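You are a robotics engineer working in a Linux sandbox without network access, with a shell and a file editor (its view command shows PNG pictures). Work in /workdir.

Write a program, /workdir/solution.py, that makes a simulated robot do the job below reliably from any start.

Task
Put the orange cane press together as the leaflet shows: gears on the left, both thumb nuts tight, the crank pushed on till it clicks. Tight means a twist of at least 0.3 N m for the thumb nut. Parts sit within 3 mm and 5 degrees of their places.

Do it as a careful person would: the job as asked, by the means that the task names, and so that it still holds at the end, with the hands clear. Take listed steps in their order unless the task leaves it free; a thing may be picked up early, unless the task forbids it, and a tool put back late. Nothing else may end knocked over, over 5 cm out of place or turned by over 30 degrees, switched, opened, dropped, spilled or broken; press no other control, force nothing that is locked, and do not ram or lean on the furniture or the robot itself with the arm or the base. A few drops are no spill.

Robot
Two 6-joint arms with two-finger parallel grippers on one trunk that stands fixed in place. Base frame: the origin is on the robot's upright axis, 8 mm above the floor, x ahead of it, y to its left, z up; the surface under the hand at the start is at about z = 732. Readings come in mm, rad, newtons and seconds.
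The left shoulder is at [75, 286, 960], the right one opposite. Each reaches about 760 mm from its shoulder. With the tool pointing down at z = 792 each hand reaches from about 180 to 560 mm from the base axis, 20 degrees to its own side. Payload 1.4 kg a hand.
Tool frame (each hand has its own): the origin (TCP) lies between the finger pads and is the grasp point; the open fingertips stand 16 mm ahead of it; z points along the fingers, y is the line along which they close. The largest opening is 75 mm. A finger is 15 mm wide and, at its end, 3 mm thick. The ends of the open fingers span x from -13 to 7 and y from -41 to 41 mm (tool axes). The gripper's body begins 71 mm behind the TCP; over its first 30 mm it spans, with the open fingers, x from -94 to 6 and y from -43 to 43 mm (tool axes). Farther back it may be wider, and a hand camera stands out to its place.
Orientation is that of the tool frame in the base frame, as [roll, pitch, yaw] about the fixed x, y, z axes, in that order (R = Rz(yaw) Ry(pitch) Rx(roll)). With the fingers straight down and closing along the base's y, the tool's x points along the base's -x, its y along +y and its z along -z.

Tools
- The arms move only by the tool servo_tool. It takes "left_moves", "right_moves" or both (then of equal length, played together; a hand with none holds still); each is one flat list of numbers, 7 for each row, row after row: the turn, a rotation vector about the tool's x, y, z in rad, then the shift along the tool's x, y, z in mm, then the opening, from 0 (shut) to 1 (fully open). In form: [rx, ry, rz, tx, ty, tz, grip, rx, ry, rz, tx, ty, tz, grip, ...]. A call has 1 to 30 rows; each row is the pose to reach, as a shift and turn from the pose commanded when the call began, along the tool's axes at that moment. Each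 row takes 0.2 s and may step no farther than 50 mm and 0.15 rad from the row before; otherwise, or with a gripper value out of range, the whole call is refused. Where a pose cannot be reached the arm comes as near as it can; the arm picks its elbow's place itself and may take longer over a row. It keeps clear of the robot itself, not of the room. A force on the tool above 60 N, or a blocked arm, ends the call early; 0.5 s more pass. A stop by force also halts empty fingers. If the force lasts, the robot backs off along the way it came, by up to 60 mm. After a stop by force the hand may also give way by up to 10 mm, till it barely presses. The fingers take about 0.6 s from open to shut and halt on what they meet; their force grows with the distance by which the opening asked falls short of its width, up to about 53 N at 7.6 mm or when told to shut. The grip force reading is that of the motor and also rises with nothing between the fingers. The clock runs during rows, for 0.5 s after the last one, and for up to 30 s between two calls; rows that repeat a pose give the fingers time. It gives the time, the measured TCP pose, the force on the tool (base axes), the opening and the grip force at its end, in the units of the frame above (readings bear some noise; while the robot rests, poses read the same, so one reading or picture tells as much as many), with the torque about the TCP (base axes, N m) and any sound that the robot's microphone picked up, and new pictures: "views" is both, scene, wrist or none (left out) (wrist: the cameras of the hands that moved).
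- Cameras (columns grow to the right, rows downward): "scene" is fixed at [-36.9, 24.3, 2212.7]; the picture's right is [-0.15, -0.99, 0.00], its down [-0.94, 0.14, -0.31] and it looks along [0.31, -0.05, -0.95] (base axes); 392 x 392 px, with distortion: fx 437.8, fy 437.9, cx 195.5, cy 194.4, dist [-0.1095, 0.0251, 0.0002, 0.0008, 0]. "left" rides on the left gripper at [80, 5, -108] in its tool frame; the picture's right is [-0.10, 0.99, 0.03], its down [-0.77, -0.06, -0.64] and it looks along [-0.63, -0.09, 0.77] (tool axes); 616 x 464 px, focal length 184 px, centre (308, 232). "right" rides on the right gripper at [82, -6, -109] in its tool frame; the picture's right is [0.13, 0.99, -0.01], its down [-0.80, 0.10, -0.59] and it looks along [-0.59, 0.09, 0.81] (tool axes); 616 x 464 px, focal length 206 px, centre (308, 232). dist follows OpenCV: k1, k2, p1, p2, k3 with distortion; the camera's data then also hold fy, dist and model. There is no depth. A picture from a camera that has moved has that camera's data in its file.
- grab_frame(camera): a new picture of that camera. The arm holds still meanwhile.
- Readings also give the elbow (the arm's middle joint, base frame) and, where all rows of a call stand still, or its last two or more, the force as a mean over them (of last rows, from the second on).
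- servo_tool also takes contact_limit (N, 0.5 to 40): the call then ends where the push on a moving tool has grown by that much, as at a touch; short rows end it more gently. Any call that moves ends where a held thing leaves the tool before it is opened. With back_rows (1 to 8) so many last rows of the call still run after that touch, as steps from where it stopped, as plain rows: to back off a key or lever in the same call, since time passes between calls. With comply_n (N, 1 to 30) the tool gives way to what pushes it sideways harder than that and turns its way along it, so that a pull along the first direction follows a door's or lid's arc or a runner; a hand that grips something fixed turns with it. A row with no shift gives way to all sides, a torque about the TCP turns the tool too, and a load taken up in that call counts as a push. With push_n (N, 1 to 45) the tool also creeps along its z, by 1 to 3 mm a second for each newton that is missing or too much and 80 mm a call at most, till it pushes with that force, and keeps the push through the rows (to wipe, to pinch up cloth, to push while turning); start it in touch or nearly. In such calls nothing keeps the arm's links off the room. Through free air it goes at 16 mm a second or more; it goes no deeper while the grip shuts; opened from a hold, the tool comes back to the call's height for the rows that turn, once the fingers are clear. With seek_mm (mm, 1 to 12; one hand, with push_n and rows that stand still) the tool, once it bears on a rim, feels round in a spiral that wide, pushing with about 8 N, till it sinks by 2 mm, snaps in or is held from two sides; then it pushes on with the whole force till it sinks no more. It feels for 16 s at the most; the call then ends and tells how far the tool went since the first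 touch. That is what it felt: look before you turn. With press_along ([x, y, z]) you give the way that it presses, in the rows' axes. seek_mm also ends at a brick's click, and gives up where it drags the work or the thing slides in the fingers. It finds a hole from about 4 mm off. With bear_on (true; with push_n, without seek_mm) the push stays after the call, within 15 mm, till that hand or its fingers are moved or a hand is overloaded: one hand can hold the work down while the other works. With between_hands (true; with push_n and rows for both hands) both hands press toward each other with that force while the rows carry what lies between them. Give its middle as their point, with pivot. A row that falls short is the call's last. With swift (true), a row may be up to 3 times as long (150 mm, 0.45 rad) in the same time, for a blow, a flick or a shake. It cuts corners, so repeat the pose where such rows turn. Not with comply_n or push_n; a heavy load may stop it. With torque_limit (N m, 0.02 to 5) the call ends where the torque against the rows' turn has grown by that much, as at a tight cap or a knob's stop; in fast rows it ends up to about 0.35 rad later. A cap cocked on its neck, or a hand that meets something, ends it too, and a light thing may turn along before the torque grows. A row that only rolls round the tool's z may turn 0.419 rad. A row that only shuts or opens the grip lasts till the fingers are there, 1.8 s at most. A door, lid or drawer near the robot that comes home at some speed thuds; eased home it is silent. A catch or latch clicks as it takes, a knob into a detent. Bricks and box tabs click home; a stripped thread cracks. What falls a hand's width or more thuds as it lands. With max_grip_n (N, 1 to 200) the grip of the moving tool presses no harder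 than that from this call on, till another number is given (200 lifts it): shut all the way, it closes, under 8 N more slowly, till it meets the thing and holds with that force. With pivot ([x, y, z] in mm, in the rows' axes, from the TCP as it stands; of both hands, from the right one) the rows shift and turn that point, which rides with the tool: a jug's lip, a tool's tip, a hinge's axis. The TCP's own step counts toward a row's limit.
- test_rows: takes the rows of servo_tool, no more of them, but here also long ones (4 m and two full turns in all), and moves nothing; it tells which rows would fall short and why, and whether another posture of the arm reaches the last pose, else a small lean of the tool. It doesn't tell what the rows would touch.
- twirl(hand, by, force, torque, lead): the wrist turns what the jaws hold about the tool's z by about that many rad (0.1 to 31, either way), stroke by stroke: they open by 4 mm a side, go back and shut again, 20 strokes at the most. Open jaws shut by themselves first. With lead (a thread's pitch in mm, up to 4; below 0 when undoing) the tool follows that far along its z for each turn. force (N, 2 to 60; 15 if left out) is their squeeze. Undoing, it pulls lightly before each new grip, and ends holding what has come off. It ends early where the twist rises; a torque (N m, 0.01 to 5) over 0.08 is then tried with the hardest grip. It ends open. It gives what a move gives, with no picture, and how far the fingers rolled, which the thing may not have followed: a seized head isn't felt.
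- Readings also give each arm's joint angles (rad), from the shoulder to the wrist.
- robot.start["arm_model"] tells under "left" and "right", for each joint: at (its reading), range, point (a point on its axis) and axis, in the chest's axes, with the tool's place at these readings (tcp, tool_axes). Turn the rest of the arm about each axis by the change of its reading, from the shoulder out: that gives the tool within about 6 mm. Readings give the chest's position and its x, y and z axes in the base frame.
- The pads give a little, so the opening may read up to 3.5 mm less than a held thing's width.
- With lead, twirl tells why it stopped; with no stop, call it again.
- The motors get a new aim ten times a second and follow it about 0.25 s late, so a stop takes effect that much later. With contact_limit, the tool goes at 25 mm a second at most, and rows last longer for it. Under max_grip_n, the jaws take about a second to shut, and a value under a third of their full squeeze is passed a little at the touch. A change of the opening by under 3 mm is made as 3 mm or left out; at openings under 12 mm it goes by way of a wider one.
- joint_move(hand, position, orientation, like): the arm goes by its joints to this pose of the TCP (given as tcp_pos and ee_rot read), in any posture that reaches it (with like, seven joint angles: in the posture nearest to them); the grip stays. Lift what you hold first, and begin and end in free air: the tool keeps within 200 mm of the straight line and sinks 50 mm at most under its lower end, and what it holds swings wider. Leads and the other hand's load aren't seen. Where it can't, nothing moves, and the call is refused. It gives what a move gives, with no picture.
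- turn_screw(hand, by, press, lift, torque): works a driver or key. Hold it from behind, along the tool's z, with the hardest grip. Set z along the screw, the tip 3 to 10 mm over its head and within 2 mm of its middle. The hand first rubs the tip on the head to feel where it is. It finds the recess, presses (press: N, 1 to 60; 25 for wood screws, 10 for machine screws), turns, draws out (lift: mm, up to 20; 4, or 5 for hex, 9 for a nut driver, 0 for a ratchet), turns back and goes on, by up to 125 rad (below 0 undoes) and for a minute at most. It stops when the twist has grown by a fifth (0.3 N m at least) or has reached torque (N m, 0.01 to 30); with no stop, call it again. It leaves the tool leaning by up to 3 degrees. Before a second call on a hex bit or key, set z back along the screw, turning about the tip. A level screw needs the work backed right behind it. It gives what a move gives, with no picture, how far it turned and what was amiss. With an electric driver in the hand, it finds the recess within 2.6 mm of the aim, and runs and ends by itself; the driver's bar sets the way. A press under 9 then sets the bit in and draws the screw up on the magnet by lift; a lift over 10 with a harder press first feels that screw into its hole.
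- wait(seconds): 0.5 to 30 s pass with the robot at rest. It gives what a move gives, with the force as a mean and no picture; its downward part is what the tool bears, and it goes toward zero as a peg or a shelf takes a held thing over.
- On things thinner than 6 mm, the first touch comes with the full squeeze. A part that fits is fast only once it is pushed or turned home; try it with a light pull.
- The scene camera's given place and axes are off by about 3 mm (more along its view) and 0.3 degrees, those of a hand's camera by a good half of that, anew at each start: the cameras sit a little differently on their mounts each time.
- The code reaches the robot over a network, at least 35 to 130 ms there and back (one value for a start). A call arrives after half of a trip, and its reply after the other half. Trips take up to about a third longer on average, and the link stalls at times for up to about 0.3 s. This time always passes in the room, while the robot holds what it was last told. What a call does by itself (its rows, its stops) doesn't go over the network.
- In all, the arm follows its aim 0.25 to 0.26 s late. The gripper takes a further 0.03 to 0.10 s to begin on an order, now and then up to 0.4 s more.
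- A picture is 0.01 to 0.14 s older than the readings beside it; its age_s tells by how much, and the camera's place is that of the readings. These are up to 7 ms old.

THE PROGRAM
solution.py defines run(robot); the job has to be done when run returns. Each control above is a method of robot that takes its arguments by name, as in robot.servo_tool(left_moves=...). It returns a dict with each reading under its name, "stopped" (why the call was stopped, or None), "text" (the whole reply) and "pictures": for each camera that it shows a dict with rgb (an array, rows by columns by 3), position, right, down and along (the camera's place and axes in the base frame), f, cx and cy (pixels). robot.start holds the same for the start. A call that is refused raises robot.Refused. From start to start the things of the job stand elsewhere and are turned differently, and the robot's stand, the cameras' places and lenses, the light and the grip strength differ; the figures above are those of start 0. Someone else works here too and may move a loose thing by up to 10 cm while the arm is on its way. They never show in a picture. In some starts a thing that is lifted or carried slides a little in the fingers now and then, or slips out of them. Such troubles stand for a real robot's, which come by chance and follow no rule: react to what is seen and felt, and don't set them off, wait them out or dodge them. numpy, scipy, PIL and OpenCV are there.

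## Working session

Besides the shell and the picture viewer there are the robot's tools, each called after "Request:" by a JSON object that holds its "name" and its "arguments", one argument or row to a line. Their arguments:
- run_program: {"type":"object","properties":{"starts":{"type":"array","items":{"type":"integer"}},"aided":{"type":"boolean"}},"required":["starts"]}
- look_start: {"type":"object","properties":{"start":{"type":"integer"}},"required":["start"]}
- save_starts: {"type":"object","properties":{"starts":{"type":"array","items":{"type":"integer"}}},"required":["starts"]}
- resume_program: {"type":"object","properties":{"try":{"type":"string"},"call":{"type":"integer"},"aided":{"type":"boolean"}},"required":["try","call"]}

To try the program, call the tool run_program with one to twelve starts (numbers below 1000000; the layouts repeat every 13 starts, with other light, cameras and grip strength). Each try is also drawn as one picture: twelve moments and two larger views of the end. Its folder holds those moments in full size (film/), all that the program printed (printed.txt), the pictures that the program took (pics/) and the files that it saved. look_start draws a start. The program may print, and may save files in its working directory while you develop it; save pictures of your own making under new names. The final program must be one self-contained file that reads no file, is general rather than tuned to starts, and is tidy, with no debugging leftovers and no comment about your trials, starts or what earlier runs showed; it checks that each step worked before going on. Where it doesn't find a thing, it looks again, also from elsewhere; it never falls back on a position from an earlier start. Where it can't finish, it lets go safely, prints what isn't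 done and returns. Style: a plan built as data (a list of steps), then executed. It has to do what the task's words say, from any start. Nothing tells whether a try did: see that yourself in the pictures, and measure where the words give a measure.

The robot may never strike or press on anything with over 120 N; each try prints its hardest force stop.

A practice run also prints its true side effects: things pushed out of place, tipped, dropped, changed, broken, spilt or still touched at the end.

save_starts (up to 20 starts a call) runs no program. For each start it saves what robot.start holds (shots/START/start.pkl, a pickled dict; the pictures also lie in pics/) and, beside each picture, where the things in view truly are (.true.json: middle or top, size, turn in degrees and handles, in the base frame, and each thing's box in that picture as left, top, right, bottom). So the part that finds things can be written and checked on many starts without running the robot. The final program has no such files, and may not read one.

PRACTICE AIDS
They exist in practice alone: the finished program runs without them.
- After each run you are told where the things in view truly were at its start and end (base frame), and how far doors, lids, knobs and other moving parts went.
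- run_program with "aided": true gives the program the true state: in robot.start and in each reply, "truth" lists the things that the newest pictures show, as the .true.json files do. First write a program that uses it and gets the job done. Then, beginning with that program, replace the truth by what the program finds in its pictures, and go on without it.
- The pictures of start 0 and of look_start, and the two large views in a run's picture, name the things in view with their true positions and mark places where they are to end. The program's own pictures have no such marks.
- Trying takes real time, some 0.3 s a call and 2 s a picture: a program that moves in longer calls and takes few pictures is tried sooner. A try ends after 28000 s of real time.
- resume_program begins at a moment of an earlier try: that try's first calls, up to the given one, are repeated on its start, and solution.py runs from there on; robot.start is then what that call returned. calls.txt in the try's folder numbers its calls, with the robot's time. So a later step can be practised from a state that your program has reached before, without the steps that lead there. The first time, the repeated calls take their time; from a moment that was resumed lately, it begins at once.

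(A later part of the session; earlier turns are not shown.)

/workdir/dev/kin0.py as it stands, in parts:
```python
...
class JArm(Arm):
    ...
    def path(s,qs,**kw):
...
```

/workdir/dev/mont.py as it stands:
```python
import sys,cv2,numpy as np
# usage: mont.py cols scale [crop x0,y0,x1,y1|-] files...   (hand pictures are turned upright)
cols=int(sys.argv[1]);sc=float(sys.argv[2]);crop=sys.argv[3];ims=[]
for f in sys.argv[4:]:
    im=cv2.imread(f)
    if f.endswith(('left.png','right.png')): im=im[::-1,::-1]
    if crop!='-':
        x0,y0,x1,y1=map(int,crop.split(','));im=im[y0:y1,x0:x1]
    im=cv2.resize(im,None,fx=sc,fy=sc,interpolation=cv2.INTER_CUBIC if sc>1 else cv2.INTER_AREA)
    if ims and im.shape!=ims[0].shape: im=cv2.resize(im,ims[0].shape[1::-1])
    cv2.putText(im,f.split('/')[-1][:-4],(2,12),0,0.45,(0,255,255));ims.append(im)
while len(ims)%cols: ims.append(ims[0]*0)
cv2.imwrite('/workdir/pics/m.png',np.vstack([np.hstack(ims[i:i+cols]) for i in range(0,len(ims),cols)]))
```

View /workdir/pics/m.png

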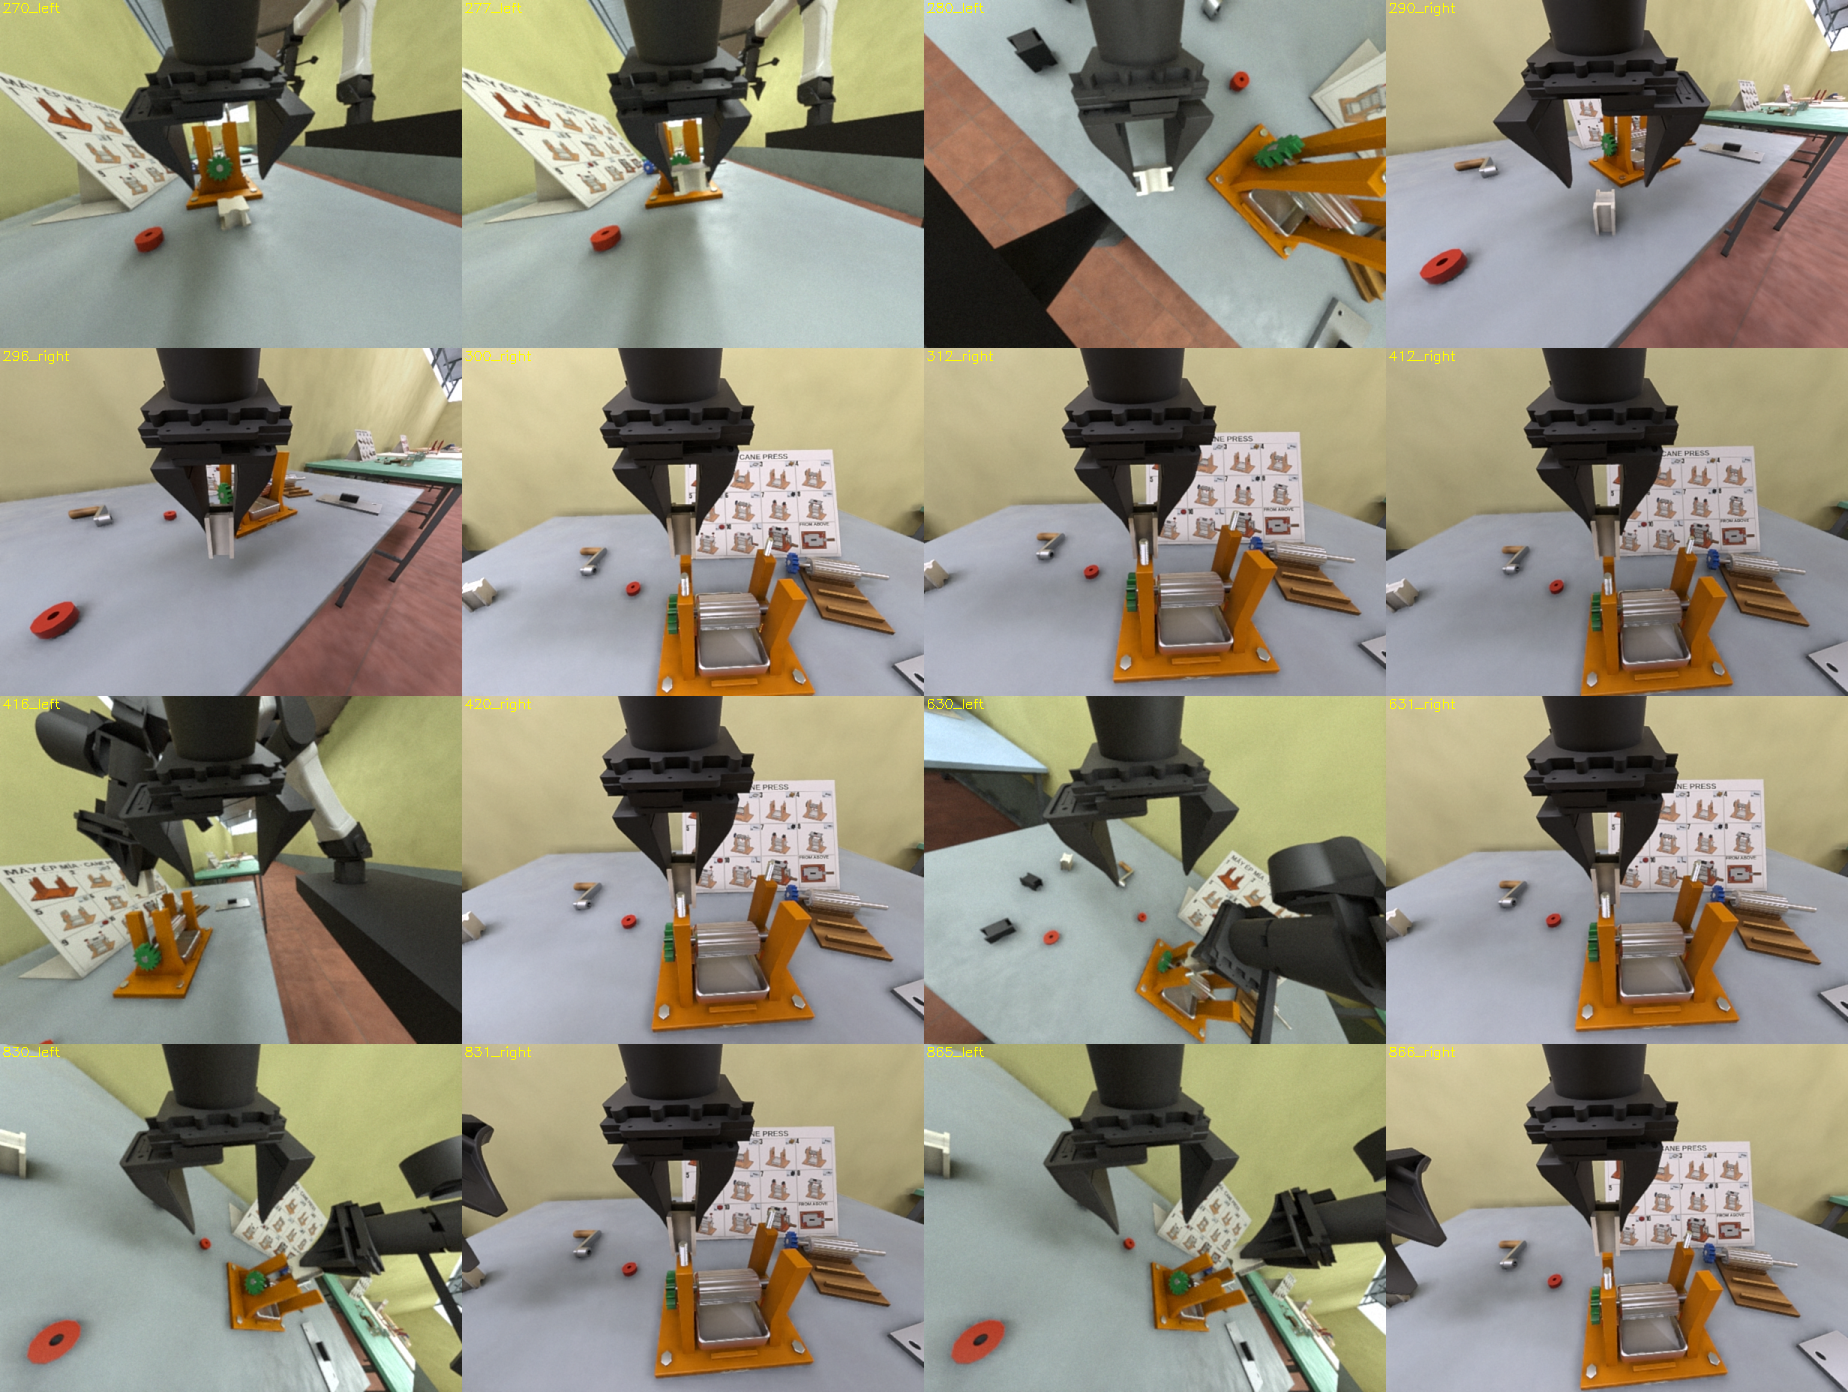

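```bash
cd /workdir/runs/073_start530/pics; python3 /workdir/dev/mont.py 5 2 210,150,400,330 296_right.png 300_right.png 412_right.png 866_right.png 869_right.png 876_left.png 884_left.png 890_left.png 893_left.png 903_left.png; cp /workdir/pics/m.png /tmp/a.png; cd /workdir;  python3 - <<'E'
import glob,os
fs=sorted(glob.glob('runs/073_start535/pics/*.png'),key=lambda f:int(os.path.basename(f).split('_')[0]))
print(' '.join(os.path.basename(f)[:-4].replace('_left','L').replace('_right','R') for f in fs if 200<int(os.path.basename(f).split('_')[0])<700))
E
cat src/p8_planner.py
```

```text
205L 206R 208L 209R 214L 215R 224R 229L 235L 239L 247R 257R 261L 262R 265L 266R 282R 284R 290R 295L 296R 298L 299R 308L 309R 320L 321R 328L 329R 338L 339R 349L 350R 357L 358R 364R 371R 373_scene 375L 377L 379L 381L 385R 387R 389R 391R 396R 405R 409L 410R 412L 413R 418L 419R 423L 424R 430L 431R 434L 435R 441L 442R 444L 445R 450L 451R 458R 461L 468L 472R 473L 475R 476L 484R 485L 490R 491L 502L 504L 512L 515L 523R 530R 534L 535R 537L 538R 547R 549R 557R 561L 562R 564L 565R 570L 571R 575L 576R 580L 581R 584L 585R 589L 590R 595L 596R 601L 602R 604L 605R 610L 611R 622R 624R 631R 636L 637R 639L 640R 652R 655L 663L 667L 676R 684R 688L 689R 691L 692R
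# ------------------------------------------------------------------------------------- planning

FAR = 25
HAND_OVER_COST = 4.0
IDLE_WAY = 20
STROKE_STEP = 7.5 * DEG
WRIST_ROLLS = np.arange(-90, 91, 45) * DEG
PARKED = (-70, 290, 1040, 15)
HEEL = (-92, 0, -55, 1)


def stance(side, inwards, radius, height, tilt):
    """Joint angles for a tool place that is given round the arm's own base, in degrees and mm."""
    azimuth = SIDES[side] * inwards * DEG
    x, y, _ = arm_base(side) + radius * turn("z", azimuth)[:3, 0]
    return inverse(side, tool_pose((x, y, height), azimuth, tilt * DEG))


def gap(a, A, b, B):
    """The clearance between two shapes at their poses, up to FAR."""
    least = FAR
    for shape, other, T in ((a, b, inv(B) @ A), (b, a, inv(A) @ B)):
        points = apply(T, shape.skin)
        points = points[((points > other.low - FAR) & (points < other.high + FAR)).all(1)]
        if len(points):
            least = min(least, other.distance(points).min())
    return least


def cheapest(costs, toll, patience=40, best=np.inf):
    """About the least sum of cost and toll below `best`, and its index. Tolls are never negative and dear to work out."""
    choice = None
    for flat in np.argsort(costs, axis=None)[:patience]:
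        index = np.unravel_index(flat, costs.shape)
        if costs[index] >= best - 0.3:
            break
        total = costs[index] + toll(*index)
        if total < best:
            best, choice = total, index
    return best, choice


def way_out(tool, length=60):
    """The way by which a tool leaves a thing on the table: half upwards, half backwards."""
    return length * unit(Z - tool[..., :3, 2])


class Room:
    """What an arm has to keep clear of while the other one is parked, or at the postures `beside` it."""

    def __init__(self, world, hand, ignored=None, beside=None):
        self.hand, self.floor, self.tolls = hand, origin(world.table.pose())[2], {}
        self.load = [(thing.kind.bulk, inv(hand.pose()) @ world.body(thing)) for thing in world.things if thing.carrier is hand]
        self.obstacles = [(SHELF, shift(8, 0, 8))] + [(thing.kind.bulk, world.body(thing)) for thing in world.things
                                                      if thing.carrier is not hand and thing is not ignored]
        self.obstacles += [body for q in beside or [stance(hand.partner.side, *PARKED)] for body in hand.partner.bodies(q, FULL_OPENING)]
        corners = [apply(T, shape.corners) for shape, T in self.obstacles]
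        self.low, self.high = np.array([c.min(0) for c in corners]), np.array([c.max(0) for c in corners])

    def clearance(self, bodies):
        """The least gap between these bodies and any obstacle, and their height over the table."""
        least, lowest = FAR, np.inf
        for shape, T in bodies:
            corners = apply(T, shape.corners)
            lowest = min(lowest, corners[:, 2].min())
            for i in np.flatnonzero(((corners.max(0) > self.low - FAR) & (corners.min(0) < self.high + FAR)).all(1)):
                if least > 0:
                    least = min(least, gap(shape, T, *self.obstacles[i]))
        return least, lowest - self.floor

    def arm_clearance(self, q, opening, load=()):
        """The same for the arm at a posture. The robot keeps off its shelf as if the fingers were fully open."""
        tool = self.hand.pose(q)
        least, height = self.clearance(self.hand.bodies(q, opening) + [(shape, tool @ T) for shape, T in load])
        return min(least, gap(gripper_shape(FULL_OPENING), forward(self.hand.side, q), SHELF, np.eye(4))), height

    def strain(self, tools, ways):
        """The cost of standing at these tool poses and at the ends of their ways; infinite out of reach."""
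        hand, ways = self.hand, np.broadcast_to(ways, origin(tools).shape)
        cost = np.full(tools.shape[:-2], np.inf)
        heights = tools[..., 2, :] @ np.c_[hand.bracket.value[:, 3], HEEL] - self.floor
        able = (tools[..., 2, 2] < -0.3) & (heights > (22, 3)).all(-1) & (norm(origin(tools) - arm_base(hand.side)) < 770)
        if able.any():
            spare = np.minimum(*(leeway(hand.joints(T, 1)) for T in (tools[able], raised(tools[able], ways[able]))))
            cost[able] = np.where(spare > 0.035, 0.06 / spare, np.inf) + 14 * (1 + tools[able][:, 2, 2])**2
            for T in hand.tried:
                cost[able] += 3 * np.exp(-np.square((tools[able] - T) / (0.6, 0.6, 0.6, 50)).sum((1, 2)))
        return cost

    def crowding(self, tool, way, opening):
        """The cost of how close the arm comes to things on a straight way; infinite if it touches."""
        key = np.r_[tool[:3, :3].ravel() * 50, origin(tool), way, opening].round().astype(int).tobytes()
        if key not in self.tolls:
            least = FAR
            for q in self.hand.joints(raised(tool, way * np.linspace(0, 1, 1 + math.ceil(norm(way) / 25))[:, None])):
                if least > 1:
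                    clear, height = self.arm_clearance(q, opening)
                    least = min(least, clear, 4 * height)
            self.tolls[key] = 8 / min(least, 12) - 8 / 12 if least > 1 else np.inf
        return self.tolls[key]

    def freedom(self, q, opening):
        clear, height = self.arm_clearance(q, opening, self.load)
        return min(clear, height / 3)

    def escapes(self, q):
        """Postures above or behind q, for a route to pass."""
        T = forward(self.hand.side, q)
        near = [q] + [inverse(self.hand.side, raised(T, way)) for way in (50 * Z, 110 * Z, -60 * T[:3, 2], -130 * T[:3, 2])]
        found = np.array([p - (0, lift, 0, 0, 0, 0) for p in near for lift in (0, 0.12, 0.3, 0.55)])[1:]
        return found[leeway(found) > 0.02]

    def route(self, goal, opening, caution=0.7):
        """Joint waypoints from where the arm is to the goal, ever clearer of everything away from the ends."""
        ends = np.array([self.hand.q, goal])
        nodes = np.vstack([ends, *map(self.escapes, ends)])
        at_ends = np.array([self.freedom(q, opening) for q in ends])

        def passable(q):
            allowed = (np.minimum(at_ends - 1.5, caution * at_ends) + 0.2 * caution**2 * norm((q - ends) * LEVERS)).min()
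            return self.freedom(q, opening) > min(allowed, FAR - 3)

        nodes = nodes[[passable(q) for q in nodes]]
        lengths = norm((nodes[:, None] - nodes) * LEVERS) + 20
        tested = set()
        while True:
            total, before = dijkstra(lengths, indices=1, return_predecessors=True)
            if np.isinf(total[0]) and caution > 0.3:
                return self.route(goal, opening, 0.6 * caution)
            if np.isinf(total[0]):
                raise Setback("there is no clear way for the arm")
            way = [0]
            while way[-1] != 1:
                a, b = way[-1], before[way[-1]]
                if (a, b) not in tested and not all(map(passable, np.linspace(nodes[a], nodes[b], 2 + int(lengths[a, b] / 22))[1:-1])):
                    lengths[a, b] = lengths[b, a] = np.inf
                    break
                tested.add((a, b))
                way.append(b)
            else:
                return nodes[way[1:]]


def insight(shape, eye, bodies):
    """How sharply the edges seen from an eye fix the pose of a shape. Eye and bodies are given in its frame."""
    edges = shape.edges_seen(eye, 100)
    edges = edges[in_sight(eye, edges[:, 0], bodies)]
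    rays = edges[:, 0] - eye
    across = np.cross(rays, edges[:, 1])
    slope = np.c_[unit(across), np.cross(edges[:, 0] - shape.centre, unit(across)) / shape.radius]
    return slope.T * (5e6 * edges[:, 4, 2] * norm(across) / norm(rays)**4) @ slope


def best_view(world, hand, thing, beside=None):
    """The tool pose from which a hand's camera adds most to what the other hand's camera sees of a thing."""
    room, shape, body = Room(world, hand, beside=beside), thing.kind.shape, world.body(thing)
    middle = apply(body, [shape.centre])[0]
    bearing = math.atan2(*(middle - arm_base(hand.side))[1::-1])
    aside, above, far = grid(np.arange(-100, 101, 20) * DEG, np.array([8, 25, 45, 65]) * DEG, (130, 170, 220, 290, 380))
    eyes = middle + origin(turn("z", bearing + aside) @ turn("y", above) @ shift(-far))
    aside, tilt, roll = grid((-0.5, 0, 0.5), (0.1, 0.45, 0.8), np.arange(-1.5, 1.6, 0.5))
    attitudes = tool_pose((0, 0, 0), bearing + aside, tilt, roll)
    tools = raised(attitudes, eyes[:, None] - origin(attitudes @ hand.lens))
    middles = apply(inv(tools), [middle]).reshape(-1, 3)
    framed = (unit(apply(inv(hand.lens), middles))[:, 2] > 0.8) & ~gripper_shape(FULL_OPENING).hides(origin(hand.lens), middles, 15)
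    costs = np.where(framed.reshape(len(eyes), -1), room.strain(tools, 0 * Z) / 3, np.inf)
    others = [(other.kind.shape, world.body(other)) for other in world.things if other is not thing]
    others = [(other, inv(body) @ T, 0.5) for other, T in others + hand.partner.bodies(hand.partner.q, hand.partner.width) * bool(beside)]
    known = np.eye(6) / 25 + 0.2 * bool(beside) * insight(shape, origin(inv(body) @ hand.partner.pose() @ hand.partner.lens), ())
    for i in np.flatnonzero(np.isfinite(costs.min(1))):
        costs[i] += 3 * math.log(np.trace(inv(known + insight(shape, apply(inv(body), eyes[i:i + 1])[0], others))))
    _, choice = cheapest(costs, lambda *i: np.inf if room.freedom(hand.joints(tools[i]), FULL_OPENING) < FAR - 1 else 0, 2000)
    if choice is None:
        raise Setback(f"the {thing.kind.name} cannot be looked at")
    return tools[choice]


def best_stroke(world, seat, nut):
    """The hand and its tool poses, in the frame of a nut's seat, for the easiest clockwise stroke about the stud."""
    holds = world.sized(np.array([T for T, _, _ in grips((0, 0, 15.5), ALONG_Y, NUT_WIDTH)]))
    tools = turn("z", -STROKE_STEP * np.arange(72)) @ holds[:, None]
    rooms = [Room(world, hand, nut) for hand in world.arms]
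    strains = np.array([room.strain(seat @ tools, 14 * Z) for room in rooms])
    counts = np.arange(5, 26, 4)
    costs = np.array([[strains[..., first:first + count].mean(-1) + 60 / count for first in range(48)] for count in counts])

    def toll(length, first, h, hold):
        start = seat @ tools[hold, first:first + 1]
        if np.isinf(rooms[h].strain(start, THREAD_LENGTH * Z + way_out(start, 35))[0]):
            return np.inf
        return max(rooms[h].crowding(seat @ tool, 0 * Z, NUT_WIDTH + 16) for tool in tools[hold, first:first + counts[length]:2]) / 2

    _, choice = cheapest(costs, toll, 1500)
    if choice is None:
        raise Setback("the nut cannot be turned")
    length, first, h, hold = choice
    return world.arms[h], tools[hold, first:first + counts[length]]


def easiest_drag(world, thing, tips, way, costs=0):
    """The cost, and the hand with its tool pose, for dragging a thing a way, out of poses for each hand's shut fingertips."""
    rooms, tools = [Room(world, hand, thing) for hand in world.arms], tips @ shift(z=-2 * PAD)
    strains = np.array([room.strain(T, 40 * Z) + room.strain(raised(T, way), 50 * Z) for room, T in zip(rooms, tools)])

    def toll(h, i):
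        if gap(gripper_shape(0), raised(tools[h, i], 7 * Z), thing.kind.shape, world.body(thing)) < 2:
            return np.inf
        return rooms[h].crowding(tools[h, i], way, 0) + rooms[h].crowding(raised(tools[h, i], 45 * Z), way, 0)

    cost, choice = cheapest(strains / 2 + costs, toll, 1500)
    return cost, choice and (world.arms[choice[0]], tools[choice])


def beyond_edges(shape, body, tops, ahead):
    """Points at the height of these tops of a shape that have one of its edges a little ahead of them."""
    points = (tops - np.arange(16, 41, 6)[:, None, None] * ahead).reshape(-1, 3)
    here, left, right = (shape.distance(apply(inv(body), points - 4 * Z + along * ahead + aside * np.cross(Z, ahead)))
                         for along, aside in ((0, 0), (24, 4), (24, -4)))
    return points[(here > 14) & (left < 0) & (right < 0)]


def best_fingerhold(world, thing, way):
    """The same with the fingertips on top of the thing, so that it is not upset.

    The tips may slide on a flat top, so they reach over an edge if they can.
    """
    body, shape = world.body(thing), thing.kind.shape
    middle = apply(body, [shape.centre])[0]
    tops = apply(body, shape.faces[0][shape.faces[1] @ body[2, :3] > 0.7])
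    points = np.vstack([tops, beyond_edges(shape, body, tops, unit(way))])
    loaded = points + 0.25 * (points[:, 2:] - world.table.pose()[2, 3]) * unit(way)
    which, tilt, roll = grid(np.arange(len(points)), np.arange(-12, 61, 8) * DEG, WRIST_ROLLS)
    tips = [tool_pose(points[which].T, math.atan2(*(middle - arm_base(side))[1::-1]), tilt, roll) for side in SIDES]
    lopsided = norm((loaded[which] - middle)[:, :2]) / shape.radius
    return easiest_drag(world, thing, tips, way, 6 * lopsided**2 + 9 * (which < len(tops)))


def best_hook(world, pan, way):
    """The hand, and the tool pose with its fingertips beside the near wall of the pan, to move it a way by that wall."""
    x = -PAN_EDGE + (-10 if way @ pan.pose()[:3, 0] > 0 else 20)
    y, tilt, roll = grid(np.arange(-24, 25, 12), np.arange(4, 50, 8) * DEG, WRIST_ROLLS)
    tips = pan.pose() @ world.sized(tool_pose((x, y, 14), 0, tilt, roll))
    return easiest_drag(world, pan, [tips, tips], way, np.abs(y) / 20)[1]


def free_spots(world, thing, rests):
    """Poses for a thing on bare table in front of the robot, and what each costs."""
    kind, bare = thing.kind, world.table_top & (world.trust == 1)
    for other in world.things:
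        if other is not thing:
            bare &= 1 - world.footprint(other)
    x, y, yaw = grid(np.arange(280, 620, 20), np.arange(-440, 450, 20), np.arange(0, 360, 30) * DEG)
    poses, prices = [], []
    for rest in map(world.sized, rests):
        places = shift(x, y) @ turn("z", yaw) @ shift(*-apply(rest, [kind.shape.centre])[0, :2]) @ rest
        spare = sample(depth_in(bare), cell(apply(places, kind.bulk.skin[::4]))).min(1)
        costs = np.where(spare > 15, 35 / np.clip(spare, 1, 70), np.inf) + np.hypot(x - 380, y) / 300
        for _ in range(100 if len(rests) < 3 else 48):
            i = costs.argmin()
            poses.append(world.table.pose() @ places[i])
            prices.append(costs[i])
            costs[(np.hypot(x - x[i], y - y[i]) < 85) & (yaw == yaw[i])] = np.inf
    return np.array(poses), np.array(prices)


def opening_for(width):
    return min(width + 18, FULL_OPENING)


class Planner:
    """Chooses hands, grips and, where need be, spots to set a thing down on its way to a step's seat.

    `lying` is what it should cost to finish by each hand, from each spot, with each grip.
    """

    def __init__(self, world, step):
        self.world, self.step = world, step
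        poses, widths, self.grip_costs = map(np.array, zip(*step.kind.grips))
        self.grips, self.widths = world.sized(poses), widths * world.scale
        self.rooms = self.seat_costs = self.spots = self.prices = self.tips = self.lying = None

    def best_seat(self, room, grip, width):
        """The cost and the number of the easiest release."""
        step, frame = self.step, self.world.frame.pose()
        ways = (step.entry + step.hover - step.drops)[:, None] * self.world.scale * (frame[:3, :3] @ step.direction)
        tools = frame @ shift(step.shove) @ self.world.sized(step.releases) @ grip
        return cheapest(step.drops / 20 + room.strain(tools, ways), lambda i: room.crowding(tools[i], ways[i], width + 6))

    def prospects(self, thing):
        """What it should cost to finish once either hand holds the thing by each grip."""
        self.rooms = [Room(self.world, hand, thing) for hand in self.world.arms]
        if self.seat_costs is None or np.isinf(self.seat_costs).all():
            self.seat_costs = np.array([[self.best_seat(room, *grip)[0] for grip in zip(self.grips, self.widths)] for room in self.rooms])
        if np.isinf(self.seat_costs).all():
            raise Setback("the seat is out of reach")
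        kind, pose = thing.kind, thing.pose() if thing.carrier is self.world.table else thing.home
        rests, self.tips = kind.falls if kind in (GREEN, BLUE) else kind.rests, np.zeros(1)
        if kind.tip and pose[2, 2] < 0.9:
            rests, self.tips = kind.rests + kind.falls, np.array([0, -kind.tip, kind.tip])
        self.spots, self.prices = free_spots(self.world, thing, rests)
        strains = np.array([self.laying(room, self.grips)[1] for room in self.rooms])
        held = self.seat_costs
        for _ in range(4):
            self.lying = (self.prices + HAND_OVER_COST)[:, None] + strains[..., 0] + (self.grip_costs + held)[:, None]
            held = np.minimum(self.seat_costs, (strains.min(-1) + self.lying.min((0, 2))[:, None]).min(1))
        return held

    def laying(self, room, grips):
        """The tool poses that set the thing down, by spot, grip and how far it is tipped, and their costs."""
        tipped = grips[:, None] @ shift(z=PAD) @ turn("y", self.tips) @ shift(z=-PAD)
        tools = shift(z=12 * np.abs(self.tips)) @ self.spots[:, None, None] @ tipped
        return tools, room.strain(tools, 45 * Z) + 2 * np.abs(self.tips)

    def pick_toll(self, rooms, pose, h, g):
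        tool = pose @ self.grips[g]
        return rooms[h].crowding(tool, way_out(tool), opening_for(self.widths[g]))

    def best_spot(self, room, grip, width, limit, patience):
        """The cost to finish by way of the best spot, if it is below the limit, and that spot with its tool pose."""
        (tools, strains), hoped = self.laying(room, grip[None]), self.lying.min((0, 2))

        def toll(i, *how):
            crowding = room.crowding(tools[i][how], way_out(tools[i][how]), opening_for(width))
            if np.isinf(crowding):
                return crowding
            return crowding + cheapest(self.lying[:, i], functools.partial(self.pick_toll, self.rooms, self.spots[i]), 20)[0] - hoped[i]

        cost, choice = cheapest(hoped[:, None, None] + strains, toll, patience, limit)
        return cost, choice and (self.spots[choice[0]], tools[choice])

    def best_grip(self, thing, favourites=()):
        """The hand, its tool pose, the grip and its width by which to pick the thing up, or None."""
        kind, held = thing.kind, self.prospects(thing)
        poses = thing.pose() @ turn("z", np.array(kind.turns))
        tools = poses[:, None] @ self.grips
        rooms = [Room(self.world, hand) for hand in self.world.arms]
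        strains = [room.strain(tools, way_out(tools)) + (room.hand not in favourites) / 2 for room in rooms]

        def toll(h, t, g):
            crowding = self.pick_toll(rooms, poses[t], h, g)
            if np.isinf(crowding):
                return crowding
            return crowding + self.best_spot(self.rooms[h], self.grips[g], self.widths[g], self.seat_costs[h, g], 8)[0] - held[h, g]

        _, choice = cheapest((held + self.grip_costs)[:, None] + kind.turn_cost * np.abs(kind.turns)[:, None] + strains, toll, 1500)
        return choice and (self.world.arms[choice[0]], tools[choice[1:]], self.grips[choice[2]], self.widths[choice[2]])

    def best_pull(self, thing):
        """The hand, its tool pose and its straight stroke by which to drag a thing to where it is easier to grip."""
        world, (bearing, length) = self.world, grid(ANY_TURN, (40, 80, 120))
        ways = length[:, None] * turn("z", bearing)[:, :3, 0]
        strokes = ways + IDLE_WAY * unit(ways)
        ends = apply(world.body(thing), [thing.kind.shape.centre]) + ways
        costs = length / 100 + (norm(ends[:, None] - origin(self.spots)) / 50 + self.prices).min(1)
        costs[sample(depth_in(world.table_top & (AREA_X > 200)), cell(ends)[None])[0] < 40] = np.inf
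        for i in np.flatnonzero(np.isfinite(costs)):
            path = raised(world.body(thing), np.arange(20, length[i] + IDLE_WAY + 1, 10)[:, None] * unit(ways[i]))
            clear = min(self.rooms[0].clearance([(thing.kind.bulk, T)])[0] for T in path)
            costs[i] += 12 / max(clear, 4) + 2 * max(4 - clear, 0)

        def toll(i):
            pose = raised(thing.pose(), ways[i])
            strains = np.array([room.strain(pose @ self.grips, 45 * Z) for room in self.rooms])
            gripping = cheapest(strains, functools.partial(self.pick_toll, self.rooms, pose), best=5)[0]
            return gripping + best_fingerhold(world, thing, strokes[i])[0] / 3

        _, choice = cheapest(costs, toll, len(ways))
        if choice is None:
            raise Setback(f"the {thing.kind.name} is out of reach")
        return *best_fingerhold(world, thing, strokes[choice])[1], strokes[choice]

    def best_place(self, thing):
        """Where the hand that holds the thing should put it: the number of a release, or else a spot on the table."""
        self.prospects(thing)
        hand, grip = thing.carrier, inv(thing.place.value)
        room = self.rooms[self.world.arms.index(hand)]
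        seat_cost, seat = self.best_seat(room, grip, hand.width)
        _, spot = self.best_spot(room, grip, hand.width, seat_cost - 2, 100)
        if spot:
            return None, spot
        if not seat:
            raise Setback(f"there is no place to put the {thing.kind.name}")
        self.seat_costs = None
        return seat[0], None
```

View /tmp/a.png

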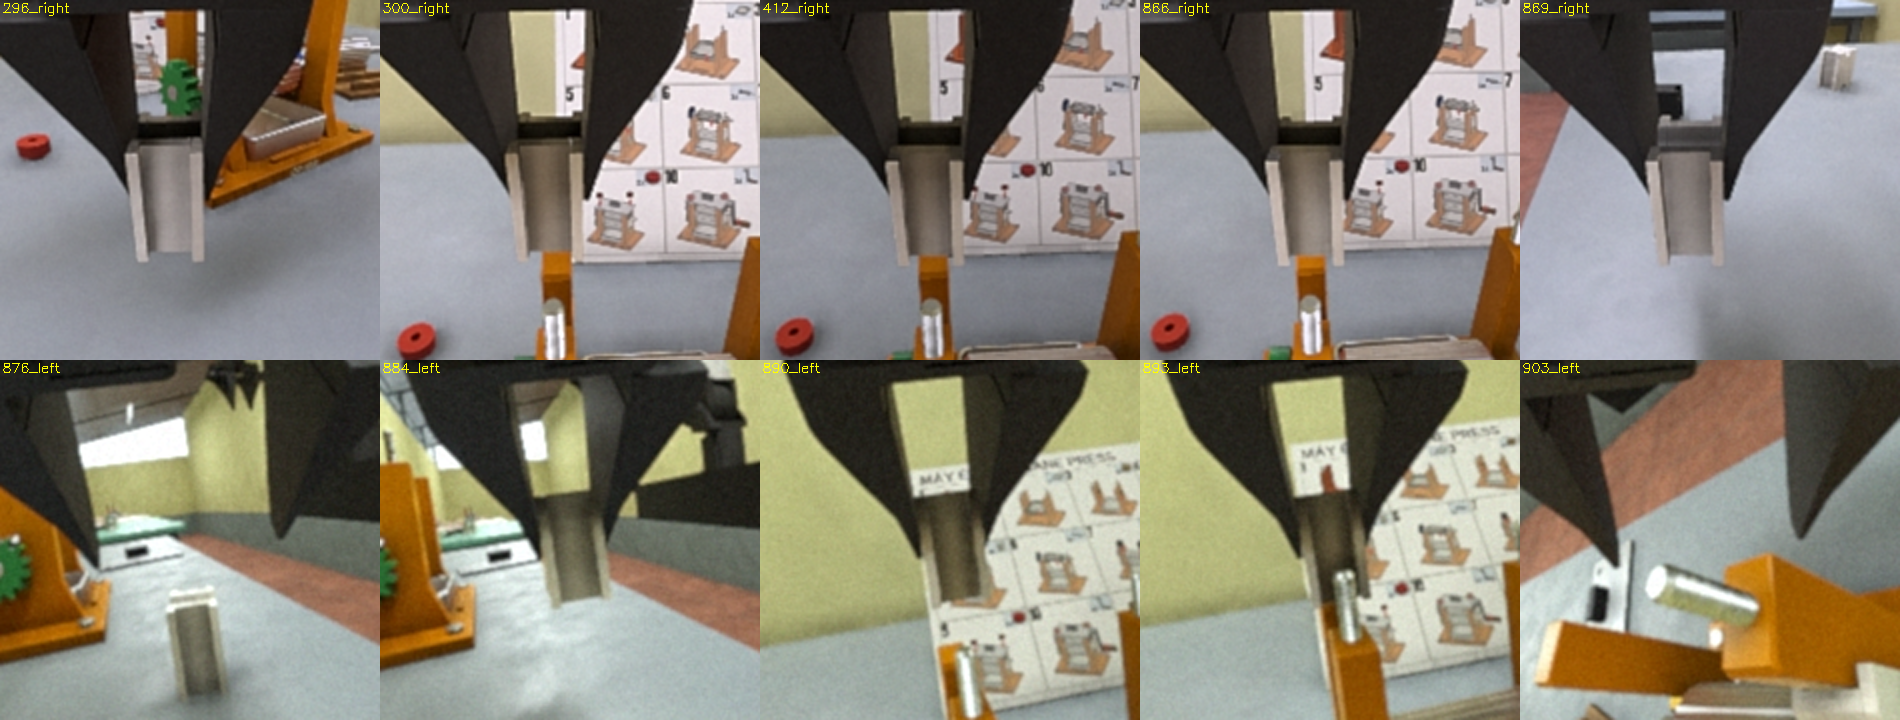

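```bash
cd /workdir/runs/073_start535/pics; python3 /workdir/dev/mont.py 4 0.78 - 296_right.png 309_right.png 321_right.png 339_right.png 358_right.png 364_right.png 371_right.png 396_right.png 413_right.png 424_right.png 451_right.png 458_right.png 461_left.png 476_left.png 491_left.png 502_left.png
```

```text
(no output)
```

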